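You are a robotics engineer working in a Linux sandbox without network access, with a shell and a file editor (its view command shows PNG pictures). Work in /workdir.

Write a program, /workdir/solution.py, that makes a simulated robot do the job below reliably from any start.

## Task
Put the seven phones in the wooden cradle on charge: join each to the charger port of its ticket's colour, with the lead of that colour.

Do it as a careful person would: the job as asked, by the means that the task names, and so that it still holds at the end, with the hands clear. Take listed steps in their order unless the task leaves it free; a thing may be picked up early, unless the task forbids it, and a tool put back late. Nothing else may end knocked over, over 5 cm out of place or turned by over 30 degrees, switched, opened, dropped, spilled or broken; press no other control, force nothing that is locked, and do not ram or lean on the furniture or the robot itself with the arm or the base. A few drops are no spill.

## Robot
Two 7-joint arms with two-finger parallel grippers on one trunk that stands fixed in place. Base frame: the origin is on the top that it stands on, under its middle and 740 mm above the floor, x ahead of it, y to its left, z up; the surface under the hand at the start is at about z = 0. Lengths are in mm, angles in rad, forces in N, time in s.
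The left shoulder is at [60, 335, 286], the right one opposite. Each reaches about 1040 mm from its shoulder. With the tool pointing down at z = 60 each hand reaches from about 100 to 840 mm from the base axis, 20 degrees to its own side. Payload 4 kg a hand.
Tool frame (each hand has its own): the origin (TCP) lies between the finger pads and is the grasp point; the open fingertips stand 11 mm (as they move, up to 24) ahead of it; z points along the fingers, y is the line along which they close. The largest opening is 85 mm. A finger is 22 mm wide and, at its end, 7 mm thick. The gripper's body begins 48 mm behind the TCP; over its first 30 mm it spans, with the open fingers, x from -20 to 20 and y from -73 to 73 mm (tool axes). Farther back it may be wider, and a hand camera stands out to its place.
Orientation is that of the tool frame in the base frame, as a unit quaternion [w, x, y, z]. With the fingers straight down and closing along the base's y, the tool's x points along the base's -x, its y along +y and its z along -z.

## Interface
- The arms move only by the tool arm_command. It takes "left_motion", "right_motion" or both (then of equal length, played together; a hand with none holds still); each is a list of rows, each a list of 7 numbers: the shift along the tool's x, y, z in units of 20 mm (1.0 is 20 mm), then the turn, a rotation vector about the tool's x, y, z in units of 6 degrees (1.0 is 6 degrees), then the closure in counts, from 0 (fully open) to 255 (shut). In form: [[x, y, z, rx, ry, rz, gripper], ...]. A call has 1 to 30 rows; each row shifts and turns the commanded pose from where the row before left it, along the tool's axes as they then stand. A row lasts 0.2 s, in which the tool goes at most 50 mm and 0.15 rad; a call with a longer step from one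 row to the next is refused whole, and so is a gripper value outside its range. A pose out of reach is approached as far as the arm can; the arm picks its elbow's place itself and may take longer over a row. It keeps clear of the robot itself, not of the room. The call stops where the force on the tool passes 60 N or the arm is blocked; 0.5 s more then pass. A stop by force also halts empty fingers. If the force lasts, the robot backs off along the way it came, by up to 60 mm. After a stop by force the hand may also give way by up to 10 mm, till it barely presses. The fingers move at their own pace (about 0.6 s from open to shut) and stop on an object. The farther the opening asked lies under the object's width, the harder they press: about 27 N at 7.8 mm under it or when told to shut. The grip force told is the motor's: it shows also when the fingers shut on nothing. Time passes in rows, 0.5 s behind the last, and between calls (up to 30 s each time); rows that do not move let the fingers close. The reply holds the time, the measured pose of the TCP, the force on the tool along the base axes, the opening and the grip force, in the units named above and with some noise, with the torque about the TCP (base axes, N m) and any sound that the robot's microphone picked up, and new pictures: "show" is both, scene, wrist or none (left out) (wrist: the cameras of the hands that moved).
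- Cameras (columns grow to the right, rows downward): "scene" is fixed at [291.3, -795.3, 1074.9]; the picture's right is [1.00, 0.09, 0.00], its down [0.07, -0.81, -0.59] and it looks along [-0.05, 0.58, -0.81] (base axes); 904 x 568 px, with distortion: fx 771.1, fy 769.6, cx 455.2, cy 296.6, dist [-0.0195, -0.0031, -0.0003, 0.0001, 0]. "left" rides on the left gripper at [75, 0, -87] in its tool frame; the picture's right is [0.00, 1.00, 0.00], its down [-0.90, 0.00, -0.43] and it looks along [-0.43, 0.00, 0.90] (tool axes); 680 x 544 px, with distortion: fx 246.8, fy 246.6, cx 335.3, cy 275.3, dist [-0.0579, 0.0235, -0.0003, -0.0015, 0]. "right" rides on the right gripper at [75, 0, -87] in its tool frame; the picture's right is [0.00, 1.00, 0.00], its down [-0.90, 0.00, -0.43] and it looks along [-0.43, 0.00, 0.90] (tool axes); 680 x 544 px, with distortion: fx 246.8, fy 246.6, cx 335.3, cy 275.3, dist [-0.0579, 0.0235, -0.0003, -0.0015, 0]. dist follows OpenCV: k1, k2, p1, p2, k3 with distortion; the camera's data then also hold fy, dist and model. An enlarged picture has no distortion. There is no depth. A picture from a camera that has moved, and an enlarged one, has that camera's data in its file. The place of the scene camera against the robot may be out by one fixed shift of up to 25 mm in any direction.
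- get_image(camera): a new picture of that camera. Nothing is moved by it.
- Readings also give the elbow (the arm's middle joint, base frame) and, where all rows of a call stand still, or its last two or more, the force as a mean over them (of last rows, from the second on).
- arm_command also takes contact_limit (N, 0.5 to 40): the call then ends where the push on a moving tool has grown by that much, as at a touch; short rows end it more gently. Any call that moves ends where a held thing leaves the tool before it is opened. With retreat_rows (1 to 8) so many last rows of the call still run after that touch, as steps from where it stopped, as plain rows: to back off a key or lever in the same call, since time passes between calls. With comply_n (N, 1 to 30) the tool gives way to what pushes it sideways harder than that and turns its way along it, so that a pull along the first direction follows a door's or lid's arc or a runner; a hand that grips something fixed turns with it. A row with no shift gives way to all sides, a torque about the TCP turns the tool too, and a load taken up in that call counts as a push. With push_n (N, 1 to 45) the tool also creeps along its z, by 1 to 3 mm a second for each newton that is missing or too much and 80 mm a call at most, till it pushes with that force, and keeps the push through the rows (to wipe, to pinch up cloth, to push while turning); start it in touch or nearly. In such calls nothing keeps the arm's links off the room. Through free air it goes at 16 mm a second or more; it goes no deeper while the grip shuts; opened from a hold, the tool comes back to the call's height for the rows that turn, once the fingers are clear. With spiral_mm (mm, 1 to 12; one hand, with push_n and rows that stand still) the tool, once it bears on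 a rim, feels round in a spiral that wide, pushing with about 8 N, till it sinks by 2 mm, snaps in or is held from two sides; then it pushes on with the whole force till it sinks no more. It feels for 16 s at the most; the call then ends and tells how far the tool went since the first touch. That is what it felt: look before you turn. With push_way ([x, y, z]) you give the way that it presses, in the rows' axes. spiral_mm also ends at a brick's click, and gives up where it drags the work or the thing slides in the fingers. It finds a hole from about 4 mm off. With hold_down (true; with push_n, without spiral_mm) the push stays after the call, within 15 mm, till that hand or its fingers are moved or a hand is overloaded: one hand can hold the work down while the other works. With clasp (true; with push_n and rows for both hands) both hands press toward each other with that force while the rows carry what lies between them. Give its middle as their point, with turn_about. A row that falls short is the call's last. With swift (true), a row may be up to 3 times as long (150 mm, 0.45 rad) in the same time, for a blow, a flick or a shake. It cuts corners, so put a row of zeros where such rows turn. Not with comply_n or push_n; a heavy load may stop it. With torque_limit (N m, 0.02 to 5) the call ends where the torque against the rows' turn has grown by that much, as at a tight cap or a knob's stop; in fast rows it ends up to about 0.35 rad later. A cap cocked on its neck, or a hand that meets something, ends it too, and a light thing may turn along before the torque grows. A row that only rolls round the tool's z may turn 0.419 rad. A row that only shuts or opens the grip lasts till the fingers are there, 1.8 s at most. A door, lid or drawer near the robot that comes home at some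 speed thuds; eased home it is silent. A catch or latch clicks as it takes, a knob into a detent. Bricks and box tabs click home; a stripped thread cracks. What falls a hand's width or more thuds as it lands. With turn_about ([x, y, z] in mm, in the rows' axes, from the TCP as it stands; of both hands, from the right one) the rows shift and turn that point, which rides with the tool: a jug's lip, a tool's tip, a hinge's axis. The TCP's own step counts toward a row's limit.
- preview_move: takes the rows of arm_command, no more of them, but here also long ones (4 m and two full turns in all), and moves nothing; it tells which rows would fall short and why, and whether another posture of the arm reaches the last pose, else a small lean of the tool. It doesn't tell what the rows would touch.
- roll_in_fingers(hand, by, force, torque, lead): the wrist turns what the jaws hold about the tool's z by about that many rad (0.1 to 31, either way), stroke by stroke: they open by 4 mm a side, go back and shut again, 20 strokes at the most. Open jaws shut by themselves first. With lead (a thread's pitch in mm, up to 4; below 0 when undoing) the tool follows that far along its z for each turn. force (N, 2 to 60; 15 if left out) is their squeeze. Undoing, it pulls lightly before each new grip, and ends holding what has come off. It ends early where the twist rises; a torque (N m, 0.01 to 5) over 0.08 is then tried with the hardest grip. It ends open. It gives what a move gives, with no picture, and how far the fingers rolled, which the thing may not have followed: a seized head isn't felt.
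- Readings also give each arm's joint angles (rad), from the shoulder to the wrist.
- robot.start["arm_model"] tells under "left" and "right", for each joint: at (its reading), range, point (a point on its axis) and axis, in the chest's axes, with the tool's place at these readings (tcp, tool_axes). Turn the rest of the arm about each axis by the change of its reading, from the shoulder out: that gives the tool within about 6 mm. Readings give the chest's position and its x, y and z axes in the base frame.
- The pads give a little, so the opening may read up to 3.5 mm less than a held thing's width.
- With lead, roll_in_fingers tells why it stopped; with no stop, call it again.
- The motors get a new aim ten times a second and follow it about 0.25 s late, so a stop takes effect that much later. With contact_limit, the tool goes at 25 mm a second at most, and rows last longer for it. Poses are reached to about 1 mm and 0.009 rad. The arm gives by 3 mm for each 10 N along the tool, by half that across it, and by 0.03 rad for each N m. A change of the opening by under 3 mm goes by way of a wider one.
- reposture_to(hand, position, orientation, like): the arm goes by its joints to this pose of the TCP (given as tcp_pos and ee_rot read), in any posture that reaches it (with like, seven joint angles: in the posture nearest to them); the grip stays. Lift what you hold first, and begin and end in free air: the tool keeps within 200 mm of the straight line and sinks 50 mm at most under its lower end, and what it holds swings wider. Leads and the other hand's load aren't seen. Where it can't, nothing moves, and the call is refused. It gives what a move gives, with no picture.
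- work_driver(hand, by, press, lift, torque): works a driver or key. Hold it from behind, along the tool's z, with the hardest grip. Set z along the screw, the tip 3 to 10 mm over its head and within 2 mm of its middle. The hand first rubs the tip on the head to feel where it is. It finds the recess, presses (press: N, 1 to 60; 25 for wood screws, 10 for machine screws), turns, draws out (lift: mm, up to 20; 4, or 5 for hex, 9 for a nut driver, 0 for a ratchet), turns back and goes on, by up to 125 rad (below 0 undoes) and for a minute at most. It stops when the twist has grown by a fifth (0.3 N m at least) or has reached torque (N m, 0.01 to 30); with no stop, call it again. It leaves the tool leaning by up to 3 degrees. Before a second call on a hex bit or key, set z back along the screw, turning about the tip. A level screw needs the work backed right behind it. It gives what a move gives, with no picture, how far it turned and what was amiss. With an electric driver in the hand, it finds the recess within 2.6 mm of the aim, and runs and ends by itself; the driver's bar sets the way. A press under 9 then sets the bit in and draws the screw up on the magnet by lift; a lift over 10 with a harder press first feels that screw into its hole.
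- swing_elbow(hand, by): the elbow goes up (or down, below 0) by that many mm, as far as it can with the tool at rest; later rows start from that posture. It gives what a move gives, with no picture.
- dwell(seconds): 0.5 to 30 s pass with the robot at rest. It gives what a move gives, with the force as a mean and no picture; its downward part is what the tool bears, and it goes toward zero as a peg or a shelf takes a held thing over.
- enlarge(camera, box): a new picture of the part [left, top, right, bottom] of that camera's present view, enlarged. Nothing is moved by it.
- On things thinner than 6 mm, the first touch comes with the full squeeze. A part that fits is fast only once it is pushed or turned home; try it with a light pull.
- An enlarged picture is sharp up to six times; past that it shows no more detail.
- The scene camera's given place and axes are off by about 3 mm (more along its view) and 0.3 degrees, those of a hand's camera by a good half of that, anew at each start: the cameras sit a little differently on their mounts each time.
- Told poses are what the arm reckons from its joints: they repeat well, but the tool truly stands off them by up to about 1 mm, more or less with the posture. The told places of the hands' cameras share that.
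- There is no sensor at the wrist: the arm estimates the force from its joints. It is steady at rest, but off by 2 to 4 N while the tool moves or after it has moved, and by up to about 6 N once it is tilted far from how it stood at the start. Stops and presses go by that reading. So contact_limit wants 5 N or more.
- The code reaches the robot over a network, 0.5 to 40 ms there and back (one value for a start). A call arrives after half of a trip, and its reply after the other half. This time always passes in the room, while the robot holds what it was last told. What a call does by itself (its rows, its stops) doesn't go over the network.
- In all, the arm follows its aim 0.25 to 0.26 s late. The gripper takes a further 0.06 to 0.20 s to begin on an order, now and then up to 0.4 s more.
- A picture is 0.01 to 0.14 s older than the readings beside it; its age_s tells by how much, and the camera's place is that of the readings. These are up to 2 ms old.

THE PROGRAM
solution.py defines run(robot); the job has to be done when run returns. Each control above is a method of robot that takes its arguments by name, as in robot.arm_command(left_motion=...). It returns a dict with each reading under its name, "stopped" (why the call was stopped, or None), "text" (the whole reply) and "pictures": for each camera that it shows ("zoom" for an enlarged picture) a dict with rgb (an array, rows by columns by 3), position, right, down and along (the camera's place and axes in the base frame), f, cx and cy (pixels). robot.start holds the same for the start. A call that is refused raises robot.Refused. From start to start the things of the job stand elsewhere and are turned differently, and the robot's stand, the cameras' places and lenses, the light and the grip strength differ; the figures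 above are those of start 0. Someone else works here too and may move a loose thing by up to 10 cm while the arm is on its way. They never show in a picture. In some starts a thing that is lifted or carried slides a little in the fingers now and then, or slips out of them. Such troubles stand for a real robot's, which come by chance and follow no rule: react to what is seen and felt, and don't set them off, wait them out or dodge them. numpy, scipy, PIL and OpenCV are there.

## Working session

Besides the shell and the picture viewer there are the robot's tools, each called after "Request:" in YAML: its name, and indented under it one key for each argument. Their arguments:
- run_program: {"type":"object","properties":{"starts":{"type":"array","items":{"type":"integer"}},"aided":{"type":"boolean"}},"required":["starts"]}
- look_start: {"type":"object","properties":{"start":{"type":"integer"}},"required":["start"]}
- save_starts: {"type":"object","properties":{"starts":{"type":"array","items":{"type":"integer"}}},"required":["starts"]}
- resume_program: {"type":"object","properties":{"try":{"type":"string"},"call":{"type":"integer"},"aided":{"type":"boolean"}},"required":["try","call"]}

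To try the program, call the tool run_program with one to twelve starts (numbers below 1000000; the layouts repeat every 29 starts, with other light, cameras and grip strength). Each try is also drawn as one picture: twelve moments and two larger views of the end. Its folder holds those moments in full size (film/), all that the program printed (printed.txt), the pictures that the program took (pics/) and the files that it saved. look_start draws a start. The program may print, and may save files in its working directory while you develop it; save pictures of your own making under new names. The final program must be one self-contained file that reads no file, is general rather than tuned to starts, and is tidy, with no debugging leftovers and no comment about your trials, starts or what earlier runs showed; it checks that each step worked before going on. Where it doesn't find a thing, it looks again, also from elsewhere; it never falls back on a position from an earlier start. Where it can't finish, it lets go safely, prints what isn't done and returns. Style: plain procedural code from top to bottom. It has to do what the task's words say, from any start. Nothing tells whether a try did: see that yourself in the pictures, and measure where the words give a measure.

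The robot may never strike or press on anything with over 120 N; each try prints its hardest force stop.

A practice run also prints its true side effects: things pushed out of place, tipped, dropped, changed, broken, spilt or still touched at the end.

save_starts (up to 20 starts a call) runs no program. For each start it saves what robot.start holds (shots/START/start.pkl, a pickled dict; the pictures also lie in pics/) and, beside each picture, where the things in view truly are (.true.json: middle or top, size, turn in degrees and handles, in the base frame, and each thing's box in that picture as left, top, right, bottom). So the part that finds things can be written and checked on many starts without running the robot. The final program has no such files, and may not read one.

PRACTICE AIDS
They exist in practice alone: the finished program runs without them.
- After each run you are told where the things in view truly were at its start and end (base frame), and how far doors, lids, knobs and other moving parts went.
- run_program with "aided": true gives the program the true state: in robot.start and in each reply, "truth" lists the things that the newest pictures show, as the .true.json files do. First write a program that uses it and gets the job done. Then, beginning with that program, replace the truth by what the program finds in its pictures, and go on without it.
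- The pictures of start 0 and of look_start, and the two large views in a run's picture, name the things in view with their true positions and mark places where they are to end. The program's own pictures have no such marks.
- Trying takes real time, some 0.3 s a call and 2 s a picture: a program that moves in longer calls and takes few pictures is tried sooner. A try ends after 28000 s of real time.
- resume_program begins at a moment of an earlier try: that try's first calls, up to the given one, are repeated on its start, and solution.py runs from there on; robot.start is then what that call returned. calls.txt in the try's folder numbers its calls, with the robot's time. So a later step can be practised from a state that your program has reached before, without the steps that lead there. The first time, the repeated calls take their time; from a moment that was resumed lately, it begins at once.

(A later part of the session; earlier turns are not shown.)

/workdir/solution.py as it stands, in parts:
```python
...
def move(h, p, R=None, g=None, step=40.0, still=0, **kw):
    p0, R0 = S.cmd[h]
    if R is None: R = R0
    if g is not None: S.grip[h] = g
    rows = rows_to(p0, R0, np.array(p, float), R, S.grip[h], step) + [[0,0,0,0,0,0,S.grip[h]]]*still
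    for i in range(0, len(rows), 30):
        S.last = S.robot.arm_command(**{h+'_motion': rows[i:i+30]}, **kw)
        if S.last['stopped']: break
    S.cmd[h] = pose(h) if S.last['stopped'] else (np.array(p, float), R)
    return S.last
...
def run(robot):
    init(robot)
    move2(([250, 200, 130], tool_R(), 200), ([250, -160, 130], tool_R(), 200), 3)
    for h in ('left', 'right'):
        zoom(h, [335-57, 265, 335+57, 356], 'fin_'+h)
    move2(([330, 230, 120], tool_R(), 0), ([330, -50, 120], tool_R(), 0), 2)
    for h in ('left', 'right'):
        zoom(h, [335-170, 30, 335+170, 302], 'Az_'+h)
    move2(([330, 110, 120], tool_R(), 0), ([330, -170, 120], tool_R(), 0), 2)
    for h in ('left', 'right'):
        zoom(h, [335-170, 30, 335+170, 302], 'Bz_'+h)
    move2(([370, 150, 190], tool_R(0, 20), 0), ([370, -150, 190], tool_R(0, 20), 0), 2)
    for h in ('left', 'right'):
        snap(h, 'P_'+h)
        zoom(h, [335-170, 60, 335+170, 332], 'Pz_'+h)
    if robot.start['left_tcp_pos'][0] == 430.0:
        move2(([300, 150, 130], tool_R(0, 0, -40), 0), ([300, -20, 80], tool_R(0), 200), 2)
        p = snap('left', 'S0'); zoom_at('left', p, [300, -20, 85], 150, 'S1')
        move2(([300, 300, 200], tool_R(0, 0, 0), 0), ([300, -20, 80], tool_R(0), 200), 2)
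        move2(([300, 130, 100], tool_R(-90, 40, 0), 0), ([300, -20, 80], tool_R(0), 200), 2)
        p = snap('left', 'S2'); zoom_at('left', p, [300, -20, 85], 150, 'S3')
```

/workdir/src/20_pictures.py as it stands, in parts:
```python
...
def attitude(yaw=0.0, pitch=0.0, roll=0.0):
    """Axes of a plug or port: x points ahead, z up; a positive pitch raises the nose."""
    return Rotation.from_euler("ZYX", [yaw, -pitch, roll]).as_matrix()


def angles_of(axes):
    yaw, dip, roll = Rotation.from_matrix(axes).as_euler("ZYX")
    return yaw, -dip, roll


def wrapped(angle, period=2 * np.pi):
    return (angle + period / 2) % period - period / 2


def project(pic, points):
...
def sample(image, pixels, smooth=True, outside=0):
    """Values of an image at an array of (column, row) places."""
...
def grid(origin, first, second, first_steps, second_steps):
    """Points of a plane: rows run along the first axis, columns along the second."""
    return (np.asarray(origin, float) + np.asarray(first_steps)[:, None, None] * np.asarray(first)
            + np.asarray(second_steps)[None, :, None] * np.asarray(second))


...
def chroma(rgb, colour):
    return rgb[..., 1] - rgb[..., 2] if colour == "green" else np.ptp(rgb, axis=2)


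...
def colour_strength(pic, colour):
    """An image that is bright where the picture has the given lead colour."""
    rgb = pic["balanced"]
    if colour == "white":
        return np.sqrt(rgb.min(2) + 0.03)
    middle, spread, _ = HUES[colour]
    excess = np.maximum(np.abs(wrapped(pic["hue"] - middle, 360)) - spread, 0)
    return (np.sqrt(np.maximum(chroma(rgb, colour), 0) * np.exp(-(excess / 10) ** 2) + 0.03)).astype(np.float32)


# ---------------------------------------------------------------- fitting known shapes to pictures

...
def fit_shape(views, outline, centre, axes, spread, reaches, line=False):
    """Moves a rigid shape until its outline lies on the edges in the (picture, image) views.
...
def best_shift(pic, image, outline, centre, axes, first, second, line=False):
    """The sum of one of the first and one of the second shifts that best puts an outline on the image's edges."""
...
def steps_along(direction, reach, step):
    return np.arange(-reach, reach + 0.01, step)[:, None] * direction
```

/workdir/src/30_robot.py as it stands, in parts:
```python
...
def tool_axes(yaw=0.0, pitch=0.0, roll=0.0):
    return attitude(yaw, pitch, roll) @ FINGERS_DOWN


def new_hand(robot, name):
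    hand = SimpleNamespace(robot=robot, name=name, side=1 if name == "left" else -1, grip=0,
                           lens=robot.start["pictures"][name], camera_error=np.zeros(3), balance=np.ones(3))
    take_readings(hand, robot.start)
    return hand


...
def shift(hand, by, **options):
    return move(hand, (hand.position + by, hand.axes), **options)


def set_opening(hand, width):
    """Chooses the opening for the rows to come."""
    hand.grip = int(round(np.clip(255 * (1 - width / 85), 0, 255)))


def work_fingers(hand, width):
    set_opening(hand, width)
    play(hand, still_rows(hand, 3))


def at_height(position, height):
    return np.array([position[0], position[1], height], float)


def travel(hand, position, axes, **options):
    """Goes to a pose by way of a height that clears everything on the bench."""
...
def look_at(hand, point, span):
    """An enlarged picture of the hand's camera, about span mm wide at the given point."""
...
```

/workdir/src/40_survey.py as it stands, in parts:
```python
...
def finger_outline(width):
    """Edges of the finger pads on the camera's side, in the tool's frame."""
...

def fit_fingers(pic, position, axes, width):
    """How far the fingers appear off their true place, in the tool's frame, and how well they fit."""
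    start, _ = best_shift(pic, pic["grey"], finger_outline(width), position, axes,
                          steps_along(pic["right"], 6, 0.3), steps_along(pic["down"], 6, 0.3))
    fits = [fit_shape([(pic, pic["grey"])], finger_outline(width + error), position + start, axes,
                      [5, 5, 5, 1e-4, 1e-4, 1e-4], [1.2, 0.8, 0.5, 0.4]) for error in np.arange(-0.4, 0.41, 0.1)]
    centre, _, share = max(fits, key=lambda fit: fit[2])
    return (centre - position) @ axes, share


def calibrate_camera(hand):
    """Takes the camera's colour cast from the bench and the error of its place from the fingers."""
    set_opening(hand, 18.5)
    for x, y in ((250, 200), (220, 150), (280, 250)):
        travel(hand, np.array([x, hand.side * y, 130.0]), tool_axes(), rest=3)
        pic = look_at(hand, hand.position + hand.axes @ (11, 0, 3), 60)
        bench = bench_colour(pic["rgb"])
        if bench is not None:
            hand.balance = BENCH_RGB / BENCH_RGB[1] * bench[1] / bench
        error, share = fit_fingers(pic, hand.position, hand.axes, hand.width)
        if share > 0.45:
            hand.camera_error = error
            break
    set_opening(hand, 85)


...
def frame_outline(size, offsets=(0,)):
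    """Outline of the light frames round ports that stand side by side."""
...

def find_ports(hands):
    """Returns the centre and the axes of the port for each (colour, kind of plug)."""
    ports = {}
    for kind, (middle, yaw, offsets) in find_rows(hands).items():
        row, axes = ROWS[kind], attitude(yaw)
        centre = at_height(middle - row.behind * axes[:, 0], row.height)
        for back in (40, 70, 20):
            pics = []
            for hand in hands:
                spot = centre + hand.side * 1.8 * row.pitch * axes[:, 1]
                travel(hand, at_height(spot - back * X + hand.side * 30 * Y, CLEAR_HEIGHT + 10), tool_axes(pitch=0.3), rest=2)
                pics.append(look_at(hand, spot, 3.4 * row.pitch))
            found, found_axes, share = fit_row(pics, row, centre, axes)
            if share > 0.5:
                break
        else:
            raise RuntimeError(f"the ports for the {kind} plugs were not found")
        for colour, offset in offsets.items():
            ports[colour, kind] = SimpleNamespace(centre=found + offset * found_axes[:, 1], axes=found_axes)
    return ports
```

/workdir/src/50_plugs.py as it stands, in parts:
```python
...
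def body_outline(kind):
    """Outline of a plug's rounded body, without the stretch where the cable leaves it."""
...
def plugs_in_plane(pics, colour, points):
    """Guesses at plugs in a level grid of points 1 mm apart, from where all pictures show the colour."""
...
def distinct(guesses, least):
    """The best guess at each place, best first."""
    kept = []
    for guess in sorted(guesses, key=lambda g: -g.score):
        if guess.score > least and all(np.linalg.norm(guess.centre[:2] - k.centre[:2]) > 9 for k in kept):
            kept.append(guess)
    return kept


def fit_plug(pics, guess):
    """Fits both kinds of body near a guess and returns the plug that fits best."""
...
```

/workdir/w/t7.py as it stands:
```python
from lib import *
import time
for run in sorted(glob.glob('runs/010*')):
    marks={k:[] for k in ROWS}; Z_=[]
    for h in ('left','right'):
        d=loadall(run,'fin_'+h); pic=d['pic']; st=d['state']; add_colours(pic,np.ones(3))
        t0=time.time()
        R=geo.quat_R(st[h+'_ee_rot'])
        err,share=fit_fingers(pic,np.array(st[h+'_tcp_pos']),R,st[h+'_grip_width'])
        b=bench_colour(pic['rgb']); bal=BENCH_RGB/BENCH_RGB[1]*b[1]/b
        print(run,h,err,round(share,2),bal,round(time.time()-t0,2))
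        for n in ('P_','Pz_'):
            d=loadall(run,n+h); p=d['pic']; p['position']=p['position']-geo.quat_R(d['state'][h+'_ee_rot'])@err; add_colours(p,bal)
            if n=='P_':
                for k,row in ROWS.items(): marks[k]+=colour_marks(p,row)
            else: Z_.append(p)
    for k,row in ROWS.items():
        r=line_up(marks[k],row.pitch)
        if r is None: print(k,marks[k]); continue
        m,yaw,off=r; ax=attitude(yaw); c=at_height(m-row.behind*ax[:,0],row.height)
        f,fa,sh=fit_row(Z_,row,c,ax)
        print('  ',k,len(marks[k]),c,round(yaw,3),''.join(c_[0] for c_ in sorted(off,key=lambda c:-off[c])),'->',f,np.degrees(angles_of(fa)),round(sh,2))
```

View /workdir/w/m.png

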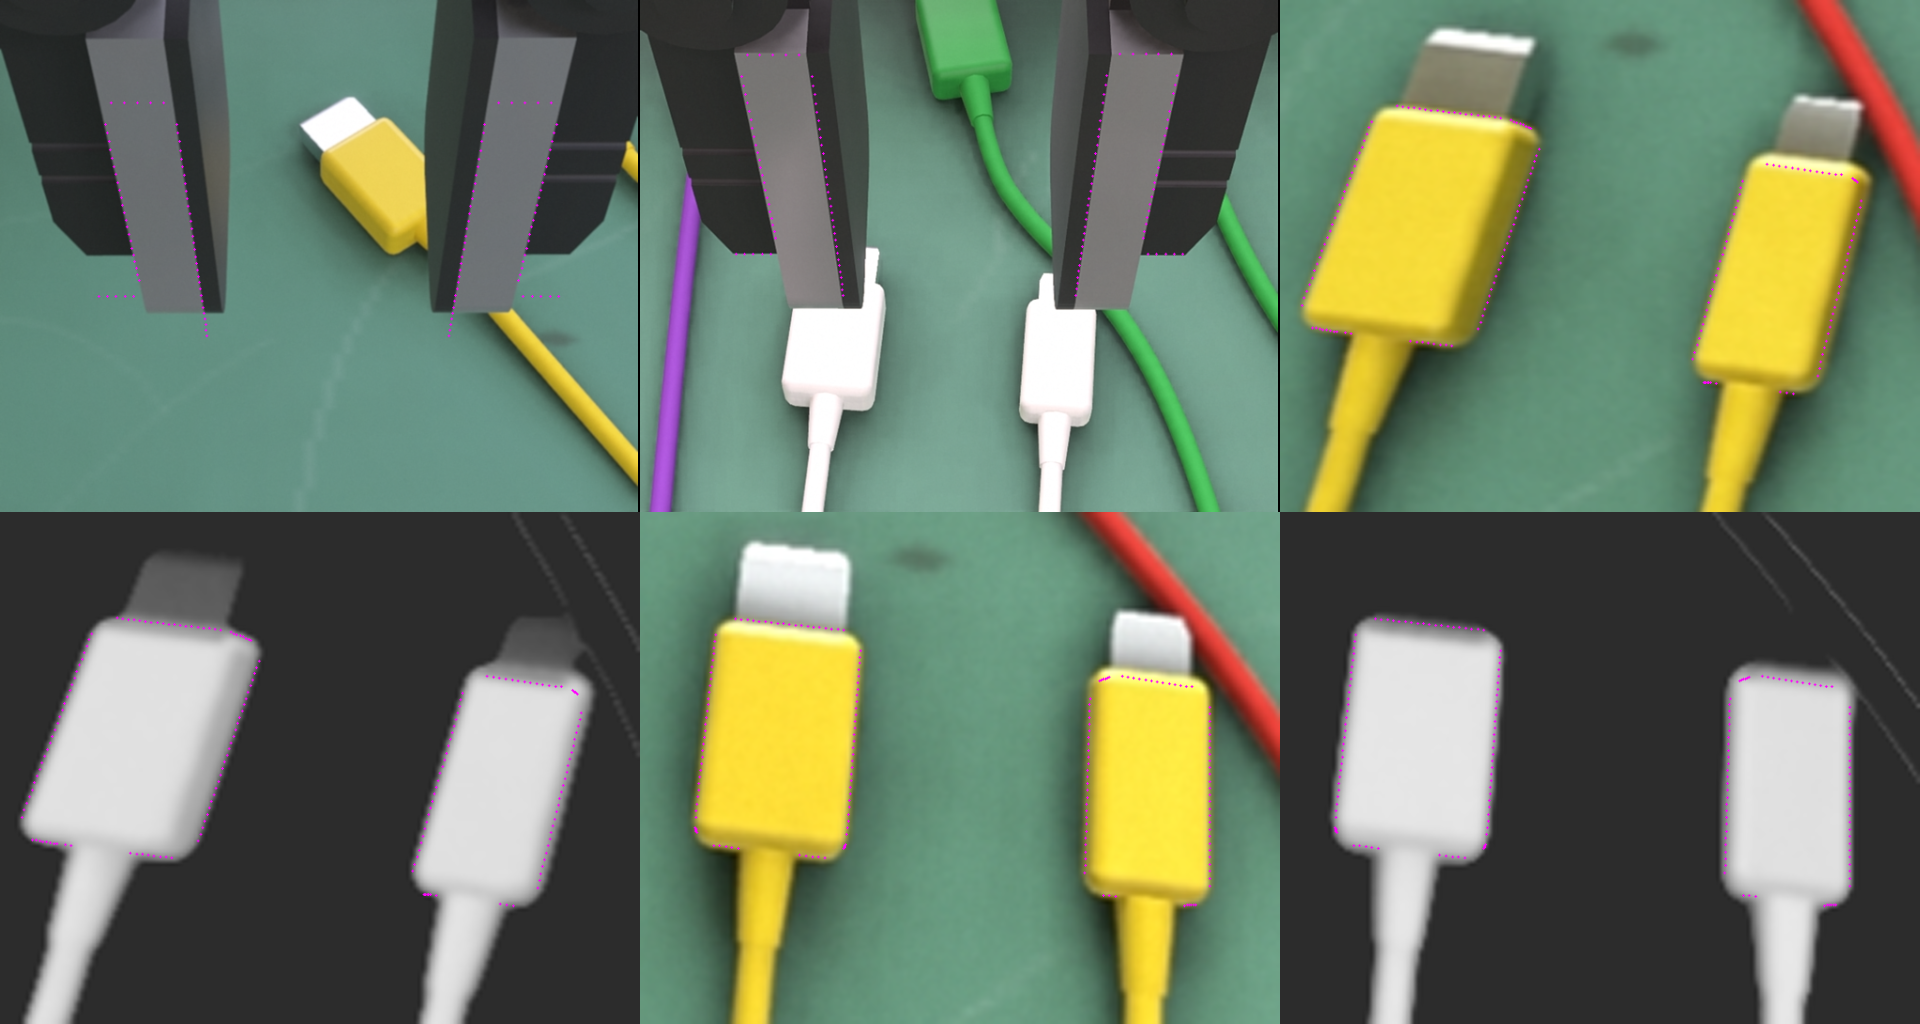

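```bash
cd /workdir; python3 - <<'E'
s=open('src/40_survey.py').read()
i=s.index('    start, _ = best_shift(pic, pic["grey"], finger_outline'); j=s.index('    centre, _, share = max(fits')
s=s[:i]+'''    ray = position - pic["position"]
    starts = []
    for depth in steps_along(ray / np.linalg.norm(ray), 10, 2.5):
        offset, score = best_shift(pic, pic["grey"], finger_outline(width), position + depth, axes,
                                   steps_along(pic["right"], 8, 0.4), steps_along(pic["down"], 10, 0.4))
        starts.append((score, position + depth + offset))
    start = max(starts, key=lambda found: found[0])[1]
    fits = [fit_shape([(pic, pic["grey"])], finger_outline(width + error), start, axes,
                      [5, 5, 5, 1e-4, 1e-4, 1e-4], [1.2, 0.8, 0.5, 0.4]) for error in np.arange(-0.4, 0.41, 0.1)]
'''+s[j:]
s=s.replace("(11, 0, 3), 60)","(11, 0, 3), 68)").replace("if share > 0.45:","if share > 0.7:")
s=s.replace('''            if share > 0.5:
                break''','''            if share > 0.35:
                break''')
open('src/40_survey.py','w').write(s)
s=open('src/20_pictures.py').read()
s=s.replace('''    return (np.sqrt(np.maximum(chroma(rgb, colour), 0) * np.exp(-(excess / 10) ** 2) + 0.03)).astype(np.float32)''','''    return (np.maximum(chroma(rgb, colour), 0) * np.exp(-(excess / 10) ** 2)).astype(np.float32)''')
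s=s.replace('''        return np.sqrt(rgb.min(2) + 0.03)''','''        return rgb.min(2)''')
open('src/20_pictures.py','w').write(s)
s=open('src/50_plugs.py').read()
s=s.replace('''        if guess.score > least and all(np.linalg.norm(guess.centre[:2] - k.centre[:2]) > 9 for k in kept):''','''        apart = [np.any(np.abs((guess.centre - k.centre)[:2] @ k.axes[:2, :2]) > (20, 9)) for k in kept]
        if guess.score > least and all(apart):''')
s+='''

def patch(spot, reach, height):
    steps = np.arange(-reach, reach + 0.1)
    return grid(at_height(spot, height), X, Y, steps, steps)


def hand_for(job, y):
    return job.hands[0] if y > 20 else job.hands[1]


def use_hand(job, hand):
    """Gets the other hand out of this one's way."""
    for other in job.hands:
        rest = np.array([230.0, other.side * 330.0, 240.0])
        if other is not hand and np.linalg.norm(other.position - rest) > 30:
            travel(other, rest, tool_axes(yaw=other.side * 0.3))


def hover(hand, spot):
    travel(hand, at_height(spot, CLEAR_HEIGHT), tool_axes(yaw_allowed(hand, spot, 0.0)), rest=1)


def yaw_allowed(hand, spot, yaw):
    """The nearest yaw that the wrist reaches there without the elbow swinging far outward."""
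    room = np.clip((480 - hand.side * spot[1]) / 300, 0.2, 0.9)
    return hand.side * np.clip(hand.side * yaw, 0.1 - np.arcsin(room), 1.2)


def scan_bench(job, shifted=0.0):
    """Looks over the whole bench in front of the charger and returns guesses at plugs, best first."""
    guesses = []
    for offset in (270, 0, -270):
        spot = job.charger.centre + job.charger.axes @ (-90 - shifted, offset + shifted, 0)
        hand = hand_for(job, spot[1])
        use_hand(job, hand)
        set_opening(hand, 85)
        hover(hand, spot + 50 * X)
        pic = look_at(hand, at_height(spot, 0), 420)
        for colour in COLOURS:
            guesses += plugs_in_plane([pic], colour, patch(spot, 190, 4))
    return [g for colour in COLOURS for g in distinct([g for g in guesses if g.colour == colour], 0.55)]


def close_views(hand, spot):
    """Three enlarged pictures of a spot; the last is taken with the fingers right above it."""
    set_opening(hand, 85)
    pics = []
    for offset in ((65, hand.side * 45, 0), (65, -hand.side * 55, 0), (0, 0, 0)):
        hover(hand, spot + offset)
        pics.append(look_at(hand, spot, 150))
    return pics


def plugs_in_views(pics, colour, spot):
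    """The plugs of a colour that close views of a spot show, nearest first."""
    guesses = [g for height in (4, 9, 14, 20, 26, 32, 38, 45)
               for g in plugs_in_plane(pics, colour, patch(spot, 70, height))]
    plugs = [fit_plug(pics, guess) for guess in distinct(guesses, 0.5)[:3]]
    return sorted(distinct(plugs, 0.35), key=lambda plug: np.linalg.norm(plug.centre - spot))


def clutter_in_views(pics, spot):
    """Points on the middle lines of cables and inside plugs round a spot, and the colour number of each."""
    heights = np.arange(0.5, 90, 1.5)
    points = patch(spot, 66, 0)[::2, ::2, None] + heights[:, None] * Z
    depths, numbers = [], []
    for pic in pics:
        labels = np.where(pic["labels"] == BENCH, 0, pic["labels"])
        inside = sum(cv2.distanceTransform(np.uint8(labels == n), cv2.DIST_L2, 5) for n in range(1, BENCH))
        pixels = project(pic, points)
        depths.append(sample(inside, pixels) * ((points - pic["position"]) @ pic["along"]) / pic["f"])
        numbers.append(sample(labels, pixels, smooth=False))
    depth = np.min(depths, 0) * np.all(np.equal(numbers, numbers[0]), 0)
    padded = np.pad(depth, ((0, 0), (0, 0), (3, 3)))
    highest = np.max([padded[..., k:k + len(heights)] for k in range(7)], 0)
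    chosen = (depth > 0.7) & (depth >= highest)
    return points[chosen], numbers[0][chosen], depth[chosen]
'''
open('src/50_plugs.py','w').write(s)
E
cat > src/60_grasp.py <<'E'


# ---------------------------------------------------------------- picking plugs up

def pick_up(hand, plug):
    yaw = yaw_allowed(hand, plug.centre, angles_of(plug.axes)[0])
    axes = attitude(yaw)
    turn = abs(wrapped(angles_of(plug.axes)[0] - yaw))
    length, width, height = BODY[plug.kind]
    set_opening(hand, width * np.cos(turn) + length * np.sin(turn) + 7)
    spot = plug.centre - (14.5 - length / 2) * plug.axes[:, 0]
    floor = max(plug.centre[2] - height / 2 - 1.5, 0)
    travel(hand, at_height(spot, floor + FINGERTIP + 16), axes @ FINGERS_DOWN)
    move(hand, (at_height(spot, floor + FINGERTIP + 1.2), axes @ FINGERS_DOWN), step=5, contact_limit=8)
    held = SimpleNamespace(colour=plug.colour, kind=plug.kind, centre=(plug.centre - hand.position) @ hand.axes * (1, 0, 1),
                           axes=FINGERS_DOWN)
    work_fingers(hand, 0)
    if abs(hand.width - width) > 1.5:
        work_fingers(hand, width + 7)
        shift(hand, 30 * Z)
        return None
    move(hand, (hand.position + (-6, 0, 8), hand.axes), (hand.position + (-12, 0, 40), hand.axes), step=15)
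    return held
E
cat > src/70_insert.py <<'E'


# ---------------------------------------------------------------- plugging in

def look_at_held(hand, held):
    """Takes a picture of the held plug and what lies ahead of it, and measures anew how the plug sits."""
    pic = look_at(hand, hand.position + hand.axes @ (held.centre - 9 * X), 66)
    image, outline = colour_strength(pic, held.colour), body_outline(held.kind)
    centre, axes = hand.position + hand.axes @ held.centre, hand.axes @ held.axes
    offset, _ = best_shift(pic, image, outline, centre, axes, steps_along(axes[:, 0], 10, 0.4), steps_along(axes[:, 1], 1.6, 0.4))
    centre, axes, held.score = fit_shape([(pic, image)], outline, centre + offset, axes,
                                         [4, 2, 2, 0.01, 0.15, 0.02], [2, 1.2, 0.8, 0.5, 0.5])
    held.centre, held.axes = (centre - hand.position) @ hand.axes, hand.axes.T @ axes
    return pic


def measure_port(pic, port, kind):
    outline = frame_outline(ROWS[kind].frame)
    offset, _ = best_shift(pic, pic["grey"], outline, port.centre, port.axes,
                           steps_along(port.axes[:, 0], 5, 0.25), steps_along(port.axes[:, 1], 4, 0.25), line=True)
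    return fit_shape([(pic, pic["grey"])], outline, port.centre + offset, port.axes,
                     [3, 3, 1.5, 1e-4, 1e-4, 1e-4], [0.8, 0.6, 0.5], line=True)


def pose_before_port(held, mouth, port_axes, gap):
    """Tool pose that holds the plug's tip gap mm in front of a port's mouth."""
    axes = port_axes @ held.axes.T
    centre = mouth - (gap + TIP[held.kind] + BODY[held.kind][0] / 2) * port_axes[:, 0]
    return centre - axes @ held.centre, axes


def plug_in(hand, held, port):
    ahead = port.axes[:, 0]
    position, axes = pose_before_port(held, port.centre, port.axes, 8)
    move(hand, (at_height(hand.position, 108), hand.axes), (at_height(position - 10 * ahead, 112), axes),
         (position - 10 * ahead, axes), (position, axes), step=25, rest=2)
    for lift in (0, 0, 1.5, -1.5, 3, -3):
        for _ in range(3):
            pic = look_at_held(hand, held)
            mouth, _, share = measure_port(pic, port, held.kind)
            position, axes = pose_before_port(held, mouth + (lift + 0.3) * Z, port.axes, 6)
            miss = (position - hand.position) @ port.axes
            turn = Rotation.from_matrix(hand.axes.T @ axes).magnitude()
            move(hand, (position, axes), step=10, rest=1)
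            if np.abs(miss[1:]).max() < 2 and turn < 0.04:
                break
        start = hand.position
        reply = shift(hand, (6 + TIP[held.kind] + 6.5) * ahead, step=2.5, contact_limit=16)
        if "snap" in reply["text"]:
            shift(hand, -4 * ahead)
            work_fingers(hand, BODY[held.kind][1] + 7)
            move(hand, (hand.position - 3 * ahead, hand.axes), (at_height(hand.position - 3 * ahead, CLEAR_HEIGHT), hand.axes), step=25)
            return True
        move(hand, (start - 2 * ahead, hand.axes), step=10, rest=1)
    work_fingers(hand, 25)
    return False
E
cat > src/90_run.py <<'E'


def connect(job, colour, kind):
    port = job.ports[colour, kind]
    for attempt in range(3):
        for guess in [g for g in job.guesses if g.colour == colour and g.centre[2] < 15]:
            hand = hand_for(job, (guess.centre[1] + port.centre[1]) / 2)
            use_hand(job, hand)
            pics = close_views(hand, guess.centre)
            plugs = [p for p in plugs_in_views(pics, colour, guess.centre) if p.kind == kind]
            if plugs:
                held = pick_up(hand, plugs[0])
                if held and plug_in(hand, held, port):
                    job.guesses.remove(guess)
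                    return True
                break
        job.guesses = scan_bench(job)
    return False


def run(robot):
    job = SimpleNamespace(hands=[new_hand(robot, name) for name in ("left", "right")])
    for hand in job.hands:
        calibrate_camera(hand)
    job.ports = find_ports(job.hands)
    wide = [port for (_, kind), port in job.ports.items() if kind == "wide"]
    job.charger = SimpleNamespace(centre=np.mean([port.centre for port in wide], 0), axes=wide[0].axes)
    job.guesses = sorted(scan_bench(job), key=lambda g: -g.centre[1])
    order = ["yellow", "blue", "red", "white", "purple", "green", "orange"]
    for colour, kind in ORDER(order):
        print(colour, kind, connect(job, colour, kind))
        DEV_SNAP(job)
E
cat > w/dev.py <<'E'


# ================= DEV ONLY =================
import pickle as _pickle, copy as _copy, time as _time
_D = SimpleNamespace(n=0, clock=0.0, log=open('log.txt', 'w'), rec=open('rec.pkl', 'wb'), depth=0, truth=None)
np.set_printoptions(precision=2, suppress=True, linewidth=200)
def _lite(v, d=0):
    if isinstance(v, dict):
        if 'rgb' in v: return {k: x for k, x in v.items() if not (isinstance(x, np.ndarray) and x.ndim > 1)}
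        if 'pictures' in v: return {k: x for k, x in v.items() if k in ('stopped', 'clock')}
        return {k: _lite(x, d+1) for k, x in v.items()}
    if isinstance(v, SimpleNamespace):
        return SimpleNamespace(**{k: _lite(x, d+1) for k, x in vars(v).items() if k not in ('robot', 'lens') and not callable(x)})
    if isinstance(v, (list, tuple)): return type(v)(_lite(x, d+1) for x in v)
    if callable(v): return None
    return v
def _short(v):
    if isinstance(v, dict):
        if 'rgb' in v: return 'pic%s' % v.get('n')
        if 'pictures' in v: return 'reply(%s)' % v['stopped']
        return '{%d}' % len(v)
    if isinstance(v, SimpleNamespace):
        if hasattr(v, 'side'): return v.name
        if hasattr(v, 'hands'): return 'job'
        out = []
        for k, x in vars(v).items():
            if k == 'axes' and x is not None:
                a = x if x[2, 2] > -0.5 else FINGERS_DOWN @ x
                out.append('ypr' + str(np.degrees(angles_of(a)).round(1)))
            elif k in ('colour', 'kind', 'centre'): out.append(_short(x))
            else: out.append(k + '=' + _short(x))
        return '<' + ' '.join(out) + '>'
    if isinstance(v, (list, tuple)):
        return '[%d]' % len(v) if len(v) > 4 else '(' + ', '.join(_short(x) for x in v) + ')'
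    if isinstance(v, np.ndarray): return str(v) if v.size <= 4 else 'A%s' % (v.shape,)
    if isinstance(v, (float, np.floating)): return '%.2f' % v
    return str(v)
def LOG(*a):
    print('#%d t%.0f' % (_D.n, _D.clock), '  ' * _D.depth, *[x if isinstance(x, str) else _short(x) for x in a], file=_D.log, flush=True)
def _watch(name):
    f = globals().get(name)
    if f is None: return
    def g(*a, **k):
        before, n0 = _copy.deepcopy(_lite(a)), _D.n
        args = ' '.join(_short(x) for x in a if not (isinstance(x, SimpleNamespace) and hasattr(x, 'hands')))
        if name in _OUTER: LOG('>' + name, args)
        _D.depth += 1
        try: r = f(*a, **k)
        finally: _D.depth -= 1
        if name == 'look_at_held': LOG(name, a[1], r)
        else: LOG(name, '' if name in _OUTER or name in _NOARGS else args, '=', r)
        _pickle.dump((name, n0, _D.n, before, _lite(r)), _D.rec); _D.rec.flush()
        return r
    globals()[name] = g
_OUTER = ('connect', 'drag_out', 'plug_in', 'put_down')
_NOARGS = ('fit_fingers', 'fit_row', 'measure_port', 'plugs_in_views', 'plan_grip', 'find_ports', 'plan_pinch', 'free_place')
for _n in ('fit_fingers', 'fit_row', 'scan_bench', 'plugs_in_views', 'pick_up', 'look_at_held', 'measure_port', 'plan_grip', 'plan_pinch', 'free_place', 'is_seated', 'find_ports') + _OUTER: _watch(_n)
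_prepared = prepared
def prepared(hand, pic):
    pic.update(n=_D.n, balance=hand.balance, hand=hand.name, tcp=hand.position, tool=hand.axes, width=hand.width)
    return _prepared(hand, pic)
class _Robot:
    def __init__(self, robot): self.r, self.start = robot, robot.start
    def __getattr__(self, name):
        def call(**k):
            _D.n += 1
            r = getattr(self.r, name)(**k)
            _D.clock = r.get('clock', _D.clock)
            h = 'left' if 'left_motion' in k else 'right'
            extra = [l for l in r['text'].split('\n') if l.strip() and not l.startswith(('left', 'right', 'chest', 'clock'))]
            if name == 'arm_command' and (r['stopped'] or extra or 'contact_limit' in k or 'push_n' in k or np.linalg.norm(r[h + '_force']) > 8):
                LOG('move', h, np.array(r[h + '_tcp_pos']), 'F', np.array(r[h + '_force']), 'w', r[h + '_grip_width'], ' | '.join(extra)[:200])
            if name == 'arm_command' and r['left_elbow'][1] > 470: LOG('ELBOW', np.array(r['left_elbow']), np.array(r['left_tcp_pos']))
            return r
        return call
def DEV_SNAP(job):
    job.hands[0].robot.get_image(camera='scene'); LOG('scene')
_run = run
def run(robot):
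    t = _time.time()
    try: _run(_Robot(robot))
    finally: LOG('END real', _time.time() - t, 'cpu', _time.process_time())
E
cat > w/build.sh <<'E'
#!/bin/sh
# usage: build.sh [final | extra.py ...]
cd /workdir
if [ "$1" = final ]; then cat src/*.py > solution.py; else cat src/*.py w/dev.py "$@" > solution.py; fi
python3 -m py_compile solution.py && rm -rf __pycache__ && wc -l solution.py
E
chmod +x w/build.sh
cat > w/x1.py <<'E'
def ORDER(order): return [(c, k) for c in order for k in ("wide", "narrow")]
E
w/build.sh w/x1.py; python3 w/t7.py | grep '^runs'; head -20 runs/010_start0/calls.txt | cut -c1-150
```

```text
813 solution.py
runs/010_start0 left [ 0.92  0.13 -5.16] 0.92 [1.   1.   0.91] 0.27
runs/010_start0 right [ 0.77 -1.64  2.27] 0.92 [0.98 1.   0.91] 0.19
runs/010_start36 left [ 2.48 -0.96 -6.57] 0.94 [0.99 1.   0.93] 0.22
runs/010_start36 right [-0.5   0.35 -0.85] 0.88 [0.94 1.   0.95] 0.19
runs/010_start40 left [ 0.94  0.68 -2.23] 0.97 [0.99 1.   0.9 ] 0.17
runs/010_start40 right [0.85 1.95 0.36] 0.97 [0.96 1.   0.93] 0.16
runs/010_start44 left [ 0.63 -0.21  1.12] 0.92 [1. 1. 1.] 0.17
runs/010_start44 right [-1.07 -1.19  0.04] 0.87 [1.   1.   0.99] 0.16
runs/010_start51 left [-2.65 -0.41  0.08] 0.97 [1.11 1.   0.87] 0.15
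runs/010_start51 right [ 0.01 -0.6   0.65] 0.96 [1.01 1.   0.89] 0.19
runs/010_start67 left [-0.61  1.9   2.89] 0.97 [0.98 1.   0.98] 0.21
runs/010_start67 right [-2.73 -0.7   2.74] 1.0 [0.95 1.   0.98] 0.21
1 2.6 s arm_command
2 2.6 s enlarge
3 2.6 s enlarge
4 4.3 s arm_command
5 4.3 s enlarge
6 4.4 s enlarge
7 5.9 s arm_command
8 5.9 s enlarge
9 5.9 s enlarge
10 7.5 s arm_command
11 7.5 s get_image
12 7.5 s enlarge
13 7.5 s get_image
14 7.5 s enlarge
15 10.8 s arm_command
16 10.8 s get_image
17 10.8 s enlarge
18 12.9 s arm_command
19 16.6 s arm_command
20 16.6 s get_image
```

Request:
run_program:
  starts: [3,13]

```text
start 3: the program ran to its end; ended at 1859 s after 1628 calls; force stops 2, the hardest at 69 N; side effects: pressed on wallx+ with the arm or base; picture: runs/011_start3/film.png
truly, at the start (base frame, mm): blue charging lead middle [217.0, 124.0, 2.0]; blue wide plug middle [315.0, 125.0, 4.0], turned -101.0 degrees; blue narrow plug middle [306.0, 86.0, 4.0], turned -101.0 degrees; yellow charging lead middle [255.0, 251.0, 2.0]; yellow wide plug middle [348.0, 281.0, 4.0], turned -84.0 degrees; yellow narrow plug middle [351.0, 241.0, 4.0], turned -84.0 degrees; red charging lead middle [234.0, 190.0, 2.0]; red wide plug middle [331.0, 201.0, 4.0], turned -95.0 degrees; red narrow plug middle [326.0, 161.0, 4.0], turned -95.0 degrees; white charging lead middle [255.0, -62.0, 2.0]; white wide plug middle [346.0, -27.0, 4.0], turned -81.0 degrees; white narrow plug middle [351.0, -67.0, 4.0], turned -81.0 degrees; green charging lead middle [250.0, -120.0, 2.0]; green wide plug middle [347.0, -102.0, 4.0], turned -90.0 degrees; green narrow plug middle [343.0, -142.0, 4.0], turned -92.0 degrees; purple charging lead middle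 [250.0, 30.0, 2.0]
truly, at the end (base frame, mm): blue charging lead middle [272.0, 102.0, 2.0]; blue wide plug middle [364.0, 87.0, 4.0], turned -112.0 degrees; blue narrow plug middle [363.0, 69.0, 4.0], turned -101.0 degrees; yellow charging lead middle [436.0, 30.0, 50.0]; yellow wide plug middle [391.0, 78.0, 12.0], turned 42.0 degrees; yellow narrow plug middle [541.0, 36.0, 12.0], turned 158.0 degrees; red charging lead middle [383.0, 137.0, 16.0]; red wide plug middle [374.0, 43.0, 7.0], turned 176.0 degrees; red narrow plug middle [409.0, 55.0, 47.0], turned -157.0 degrees; white charging lead middle [282.0, 15.0, 3.0]; white wide plug middle [361.0, 76.0, 14.0], turned -63.0 degrees; white narrow plug middle [380.0, 14.0, 4.0], turned -77.0 degrees; green charging lead middle [369.0, -29.0, 35.0]; green wide plug middle [391.0, -119.0, 6.0], turned -174.0 degrees; green narrow plug middle [457.0, -45.0, 72.0], turned -91.0 degrees; purple charging lead middle [283.0, -26.0, 4.0]
yellow wide False
yellow narrow True
blue wide False
blue narrow False
red wide False
red narrow False
white wide False
white narrow False
purple wide False
purple narrow False
green wide False
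green narrow True
orange wide True
orange narrow False

start 13: the program crashed; ended at 202 s after 186 calls; force stops 0; side effects: none; picture: runs/011_start13/film.png
truly, at the start (base frame, mm): blue charging lead middle [200.0, 156.0, 2.0]; blue wide plug middle [295.0, 176.0, 4.0], turned -90.0 degrees; blue narrow plug middle [294.0, 136.0, 4.0], turned -90.0 degrees; yellow charging lead middle [241.0, 400.0, 2.0]; yellow wide plug middle [330.0, 359.0, 4.0], turned -127.0 degrees; yellow narrow plug middle [305.0, 327.0, 4.0], turned -127.0 degrees; red charging lead middle [206.0, 254.0, 2.0]; red wide plug middle [303.0, 261.0, 4.0], turned -97.0 degrees; red narrow plug middle [297.0, 222.0, 4.0], turned -97.0 degrees; white charging lead middle [224.0, 7.0, 2.0]; white wide plug middle [321.0, 20.0, 4.0], turned -94.0 degrees; white narrow plug middle [316.0, -20.0, 4.0], turned -94.0 degrees; green charging lead middle [202.0, -82.0, 2.0]; green wide plug middle [296.0, -53.0, 4.0], turned -85.0 degrees; green narrow plug middle [298.0, -93.0, 4.0], turned -85.0 degrees; purple charging lead middle [199.0, 73.0, 2.0]
truly, at the end (base frame, mm): blue charging lead middle [200.0, 156.0, 2.0]; blue wide plug middle [295.0, 176.0, 4.0], turned -90.0 degrees; blue narrow plug middle [294.0, 136.0, 4.0], turned -90.0 degrees; yellow charging lead middle [242.0, 220.0, 12.0]; yellow wide plug middle [338.0, 230.0, 27.0], turned -90.0 degrees; yellow narrow plug middle [297.0, 288.0, 5.0], turned -34.0 degrees; red charging lead middle [204.0, 252.0, 2.0]; red wide plug middle [303.0, 261.0, 4.0], turned -96.0 degrees; red narrow plug middle [294.0, 223.0, 4.0], turned -94.0 degrees; white charging lead middle [224.0, 7.0, 2.0];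 white wide plug middle [321.0, 20.0, 4.0], turned -94.0 degrees; white narrow plug middle [316.0, -20.0, 4.0], turned -94.0 degrees; green charging lead middle [202.0, -82.0, 2.0]; green wide plug middle [296.0, -53.0, 4.0], turned -85.0 degrees; green narrow plug middle [298.0, -93.0, 4.0], turned -85.0 degrees; purple charging lead middle [199.0, 73.0, 2.0]
Traceback (most recent call last):
  File "solution.py", line 811, in run
    try: _run(_Robot(robot))
         ~~~~^^^^^^^^^^^^^^^
  File "solution.py", line 729, in run
    print(colour, kind, connect(job, colour, kind))
                        ~~~~~~~^^^^^^^^^^^^^^^^^^^
  File "solution.py", line 778, in g
    try: r = f(*a, **k)
             ~^^^^^^^^^
  File "solution.py", line 712, in connect
    job.guesses.remove(guess)
    ~~~~~~~~~~~~~~~~~~^^^^^^^
ValueError: The truth value of an array with more than one element is ambiguous. Use a.any() or a.all()
```

```bash
cd /workdir; head -60 runs/011_start3/log.txt | cut -c1-220; grep -n 'force\|block\|ELBOW\|END' runs/011_start3/log.txt | cut -c1-250 | head; ls runs/011_start3/pics | wc -l; du -sh runs/011_start3; tail -1 runs/011_start13/log.txt
```

```text
#2 t3  fit_fingers  = ([0.98 3.89 0.35], 0.97)
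#4 t6  fit_fingers  = ([-0.58  0.53 -1.62], 0.93)
#12 t14    fit_row  = ([400.64  30.23  25.23], A(3, 3), 0.84)
#16 t17    fit_row  = ([472.14  30.16  70.75], A(3, 3), 0.59)
#16 t17  find_ports  = {14}
#18 t21    ELBOW [217. 476. 648.] [359.7 299.8 120.5]
#22 t27    ELBOW [ 30.9 562.  635.9] [227.9 330.3 240.2]
#23 t29    ELBOW [ 33.  560.1 638. ] [228.4 330.  240.4]
#24 t29  scan_bench  = [30]
#24 t29  >connect yellow wide
#25 t31    ELBOW [ 33.  560.1 637. ] [228.4 329.8 240.4]
#26 t33    ELBOW [336.1 536.9 526.8] [556.2 337.8 119.8]
#28 t35    ELBOW [373.  475.1 527.2] [555.5 238.4 120.7]
#30 t36    ELBOW [319.  528.1 552. ] [490.3 293.  119.6]
#31 t36    plugs_in_views  = ()
#32 t38    ELBOW [257.1 552.1 584.9] [411.1 326.  120.2]
#34 t39    ELBOW [314.9 482.  584. ] [412.  226.  119.6]
#36 t40    ELBOW [248.8 521.  610.1] [347.1 281.7 120.5]
#37 t40    plugs_in_views  = (<yellow wide [347.32 281.48   3.79] ypr[ 6.  -1.3 -2.4] score=0.63>, <yellow narrow [352.21 241.73   3.17] ypr[ 6.  -0.8 -4.8] score=0.49>)
#38 t43      ELBOW [315.2 492.1 579. ] [344.  281.3  39.4]
#39 t44      move left [344.  281.7  25.3] F [-0.1  0.3  1. ] w 22.70 
#39 t44      ELBOW [327.2 488.1 570.1] [344.  281.7  25.3]
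#40 t45      ELBOW [327.2 488.1 570.1] [344.  281.7  25.3]
#41 t46      ELBOW [286. 498. 599.] [332.2 281.9  65.3]
#41 t46    pick_up left <yellow wide [347.32 281.48   3.79] ypr[ 6.  -1.3 -2.4] score=0.63> = <yellow wide [-3.27 -0.   21.5 ] ypr[ 0. -0.  0.]>
#41 t46    >plug_in left <yellow wide [-3.27 -0.   21.5 ] ypr[ 0. -0.  0.]> <[400.63 180.23  25.52] ypr[ 0.  -0.   0.1]>
#43 t50      look_at_held <yellow wide [-6.64 -0.09 25.54] ypr[ 0.1  3.8 -0.2] score=0.73> pic43
#43 t50      measure_port  = ([397.95 180.68  27.71], A(3, 3), 0.88)
#45 t51      look_at_held <yellow wide [-6.85 -0.2  25.89] ypr[ 0.1  5.2 -0.3] score=0.74> pic45
#45 t51      measure_port  = ([397.86 180.43  27.82], A(3, 3), 0.97)
#47 t55      move left [378.5 180.5  54.7] F [ 0.  -0.7 -0.6] w 15.90 stopped in row 9 (left hand): the force on the tool changed by as much as was asked; the commanded pose now lies on the row's line, as far along as th
#49 t56      look_at_held <yellow wide [-6.83 -0.45 26.14] ypr[-0.   5.5 -0.4] score=0.75> pic49
#49 t56      measure_port  = ([399.93 180.3   25.56], A(3, 3), 0.88)
#51 t57      look_at_held <yellow wide [-7.27 -0.47 25.99] ypr[ 0.   5.6 -0.4] score=0.75> pic51
#51 t57      measure_port  = ([399.61 180.29  26.14], A(3, 3), 0.87)
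#53 t61      move left [378.6 180.9  52.3] F [-2.6 -1.1  1.4] w 15.90 stopped in row 9 (left hand): the force on the tool changed by as much as was asked; the commanded pose now lies on the row's line, as far along as th
#55 t62      look_at_held <yellow wide [-6.68 -0.5  25.63] ypr[ 0.   5.4 -0.4] score=0.74> pic55
#55 t62      measure_port  = ([399.6  180.27  25.94], A(3, 3), 0.80)
#57 t65      move left [378.6 180.3  52.5] F [-2.1 -0.8  0.9] w 15.90 stopped in row 9 (left hand): the force on the tool changed by as much as was asked; the commanded pose now lies on the row's line, as far along as th
#59 t66      look_at_held <yellow wide [-7.04 -0.2  25.93] ypr[-0.1  5.8 -0.4] score=0.67> pic59
#59 t66      measure_port  = ([399.83 180.49  25.58], A(3, 3), 0.77)
#61 t68      look_at_held <yellow wide [-6.86  0.02 25.68] ypr[-0.2  4.8 -0.4] score=0.73> pic61
#61 t68      measure_port  = ([398.49 180.5   27.78], A(3, 3), 0.93)
#63 t72      move left [378.7 180.8  50.2] F [ 0.6 -1.  -6.3] w 15.90 stopped in row 9 (left hand): the force on the tool changed by as much as was asked; the commanded pose now lies on the row's line, as far along as th
#65 t73      look_at_held <yellow wide [-6.85 -0.45 25.78] ypr[-0.2  2.4 -0.5] score=0.76> pic65
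#65 t73      measure_port  = ([398.74 180.22  27.25], A(3, 3), 0.80)
#67 t74      look_at_held <yellow wide [-6.65 -0.18 25.73] ypr[-0.1  2.  -0.5] score=0.73> pic67
#67 t74      measure_port  = ([398.23 180.59  27.65], A(3, 3), 0.95)
#69 t78      move left [377.  180.3  56.5] F [-2.  -1.8  2.1] w 15.90 stopped in row 9 (left hand): the force on the tool changed by as much as was asked; the commanded pose now lies on the row's line, as far along as th
#71 t79      look_at_held <yellow wide [-7.    0.06 26.22] ypr[-0.1  2.1 -0.5] score=0.73> pic71
#71 t79      measure_port  = ([399.1  180.46  26.55], A(3, 3), 0.86)
#73 t80      look_at_held <yellow wide [-6.86 -0.49 25.96] ypr[-0.1  1.6 -0.6] score=0.78> pic73
#73 t80      measure_port  = ([400.02 180.43  25.48], A(3, 3), 0.80)
#75 t84      move left [384.4 180.6  48.3] F [-9.4 -0.6  3.2] w 15.90 
#77 t86    plug_in  = False
#78 t88      ELBOW [241.1 530.2 609.1] [360.8 300.7 119.7]
#82 t94      move left [236.4 312.  234. ] F [ 1.  -1.3  1.6] w 84.80 the left upper arm leant on something, up to 56 N | hardest press of base, trunk or arm so far: 43 N | stops so far: 1 | stopped in row 8 (left hand):
#82 t94      ELBOW [ 96.  579.3 623. ] [236.4 312.  234. ]
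#83 t96      move right [ 360.3 -239.6  119.1] F [0.4 1.  0.8] w 85.30 hardest press of base, trunk or arm so far: 43 N | stops so far: 1
#83 t96      ELBOW [ 96.1 580.  622.9] [236.4 312.  234. ]
6:#18 t21    ELBOW [217. 476. 648.] [359.7 299.8 120.5]
7:#22 t27    ELBOW [ 30.9 562.  635.9] [227.9 330.3 240.2]
8:#23 t29    ELBOW [ 33.  560.1 638. ] [228.4 330.  240.4]
11:#25 t31    ELBOW [ 33.  560.1 637. ] [228.4 329.8 240.4]
12:#26 t33    ELBOW [336.1 536.9 526.8] [556.2 337.8 119.8]
13:#28 t35    ELBOW [373.  475.1 527.2] [555.5 238.4 120.7]
14:#30 t36    ELBOW [319.  528.1 552. ] [490.3 293.  119.6]
16:#32 t38    ELBOW [257.1 552.1 584.9] [411.1 326.  120.2]
17:#34 t39    ELBOW [314.9 482.  584. ] [412.  226.  119.6]
18:#36 t40    ELBOW [248.8 521.  610.1] [347.1 281.7 120.5]
1112
248M	runs/011_start3
#186 t202  END real 219.73 cpu 25.15
```

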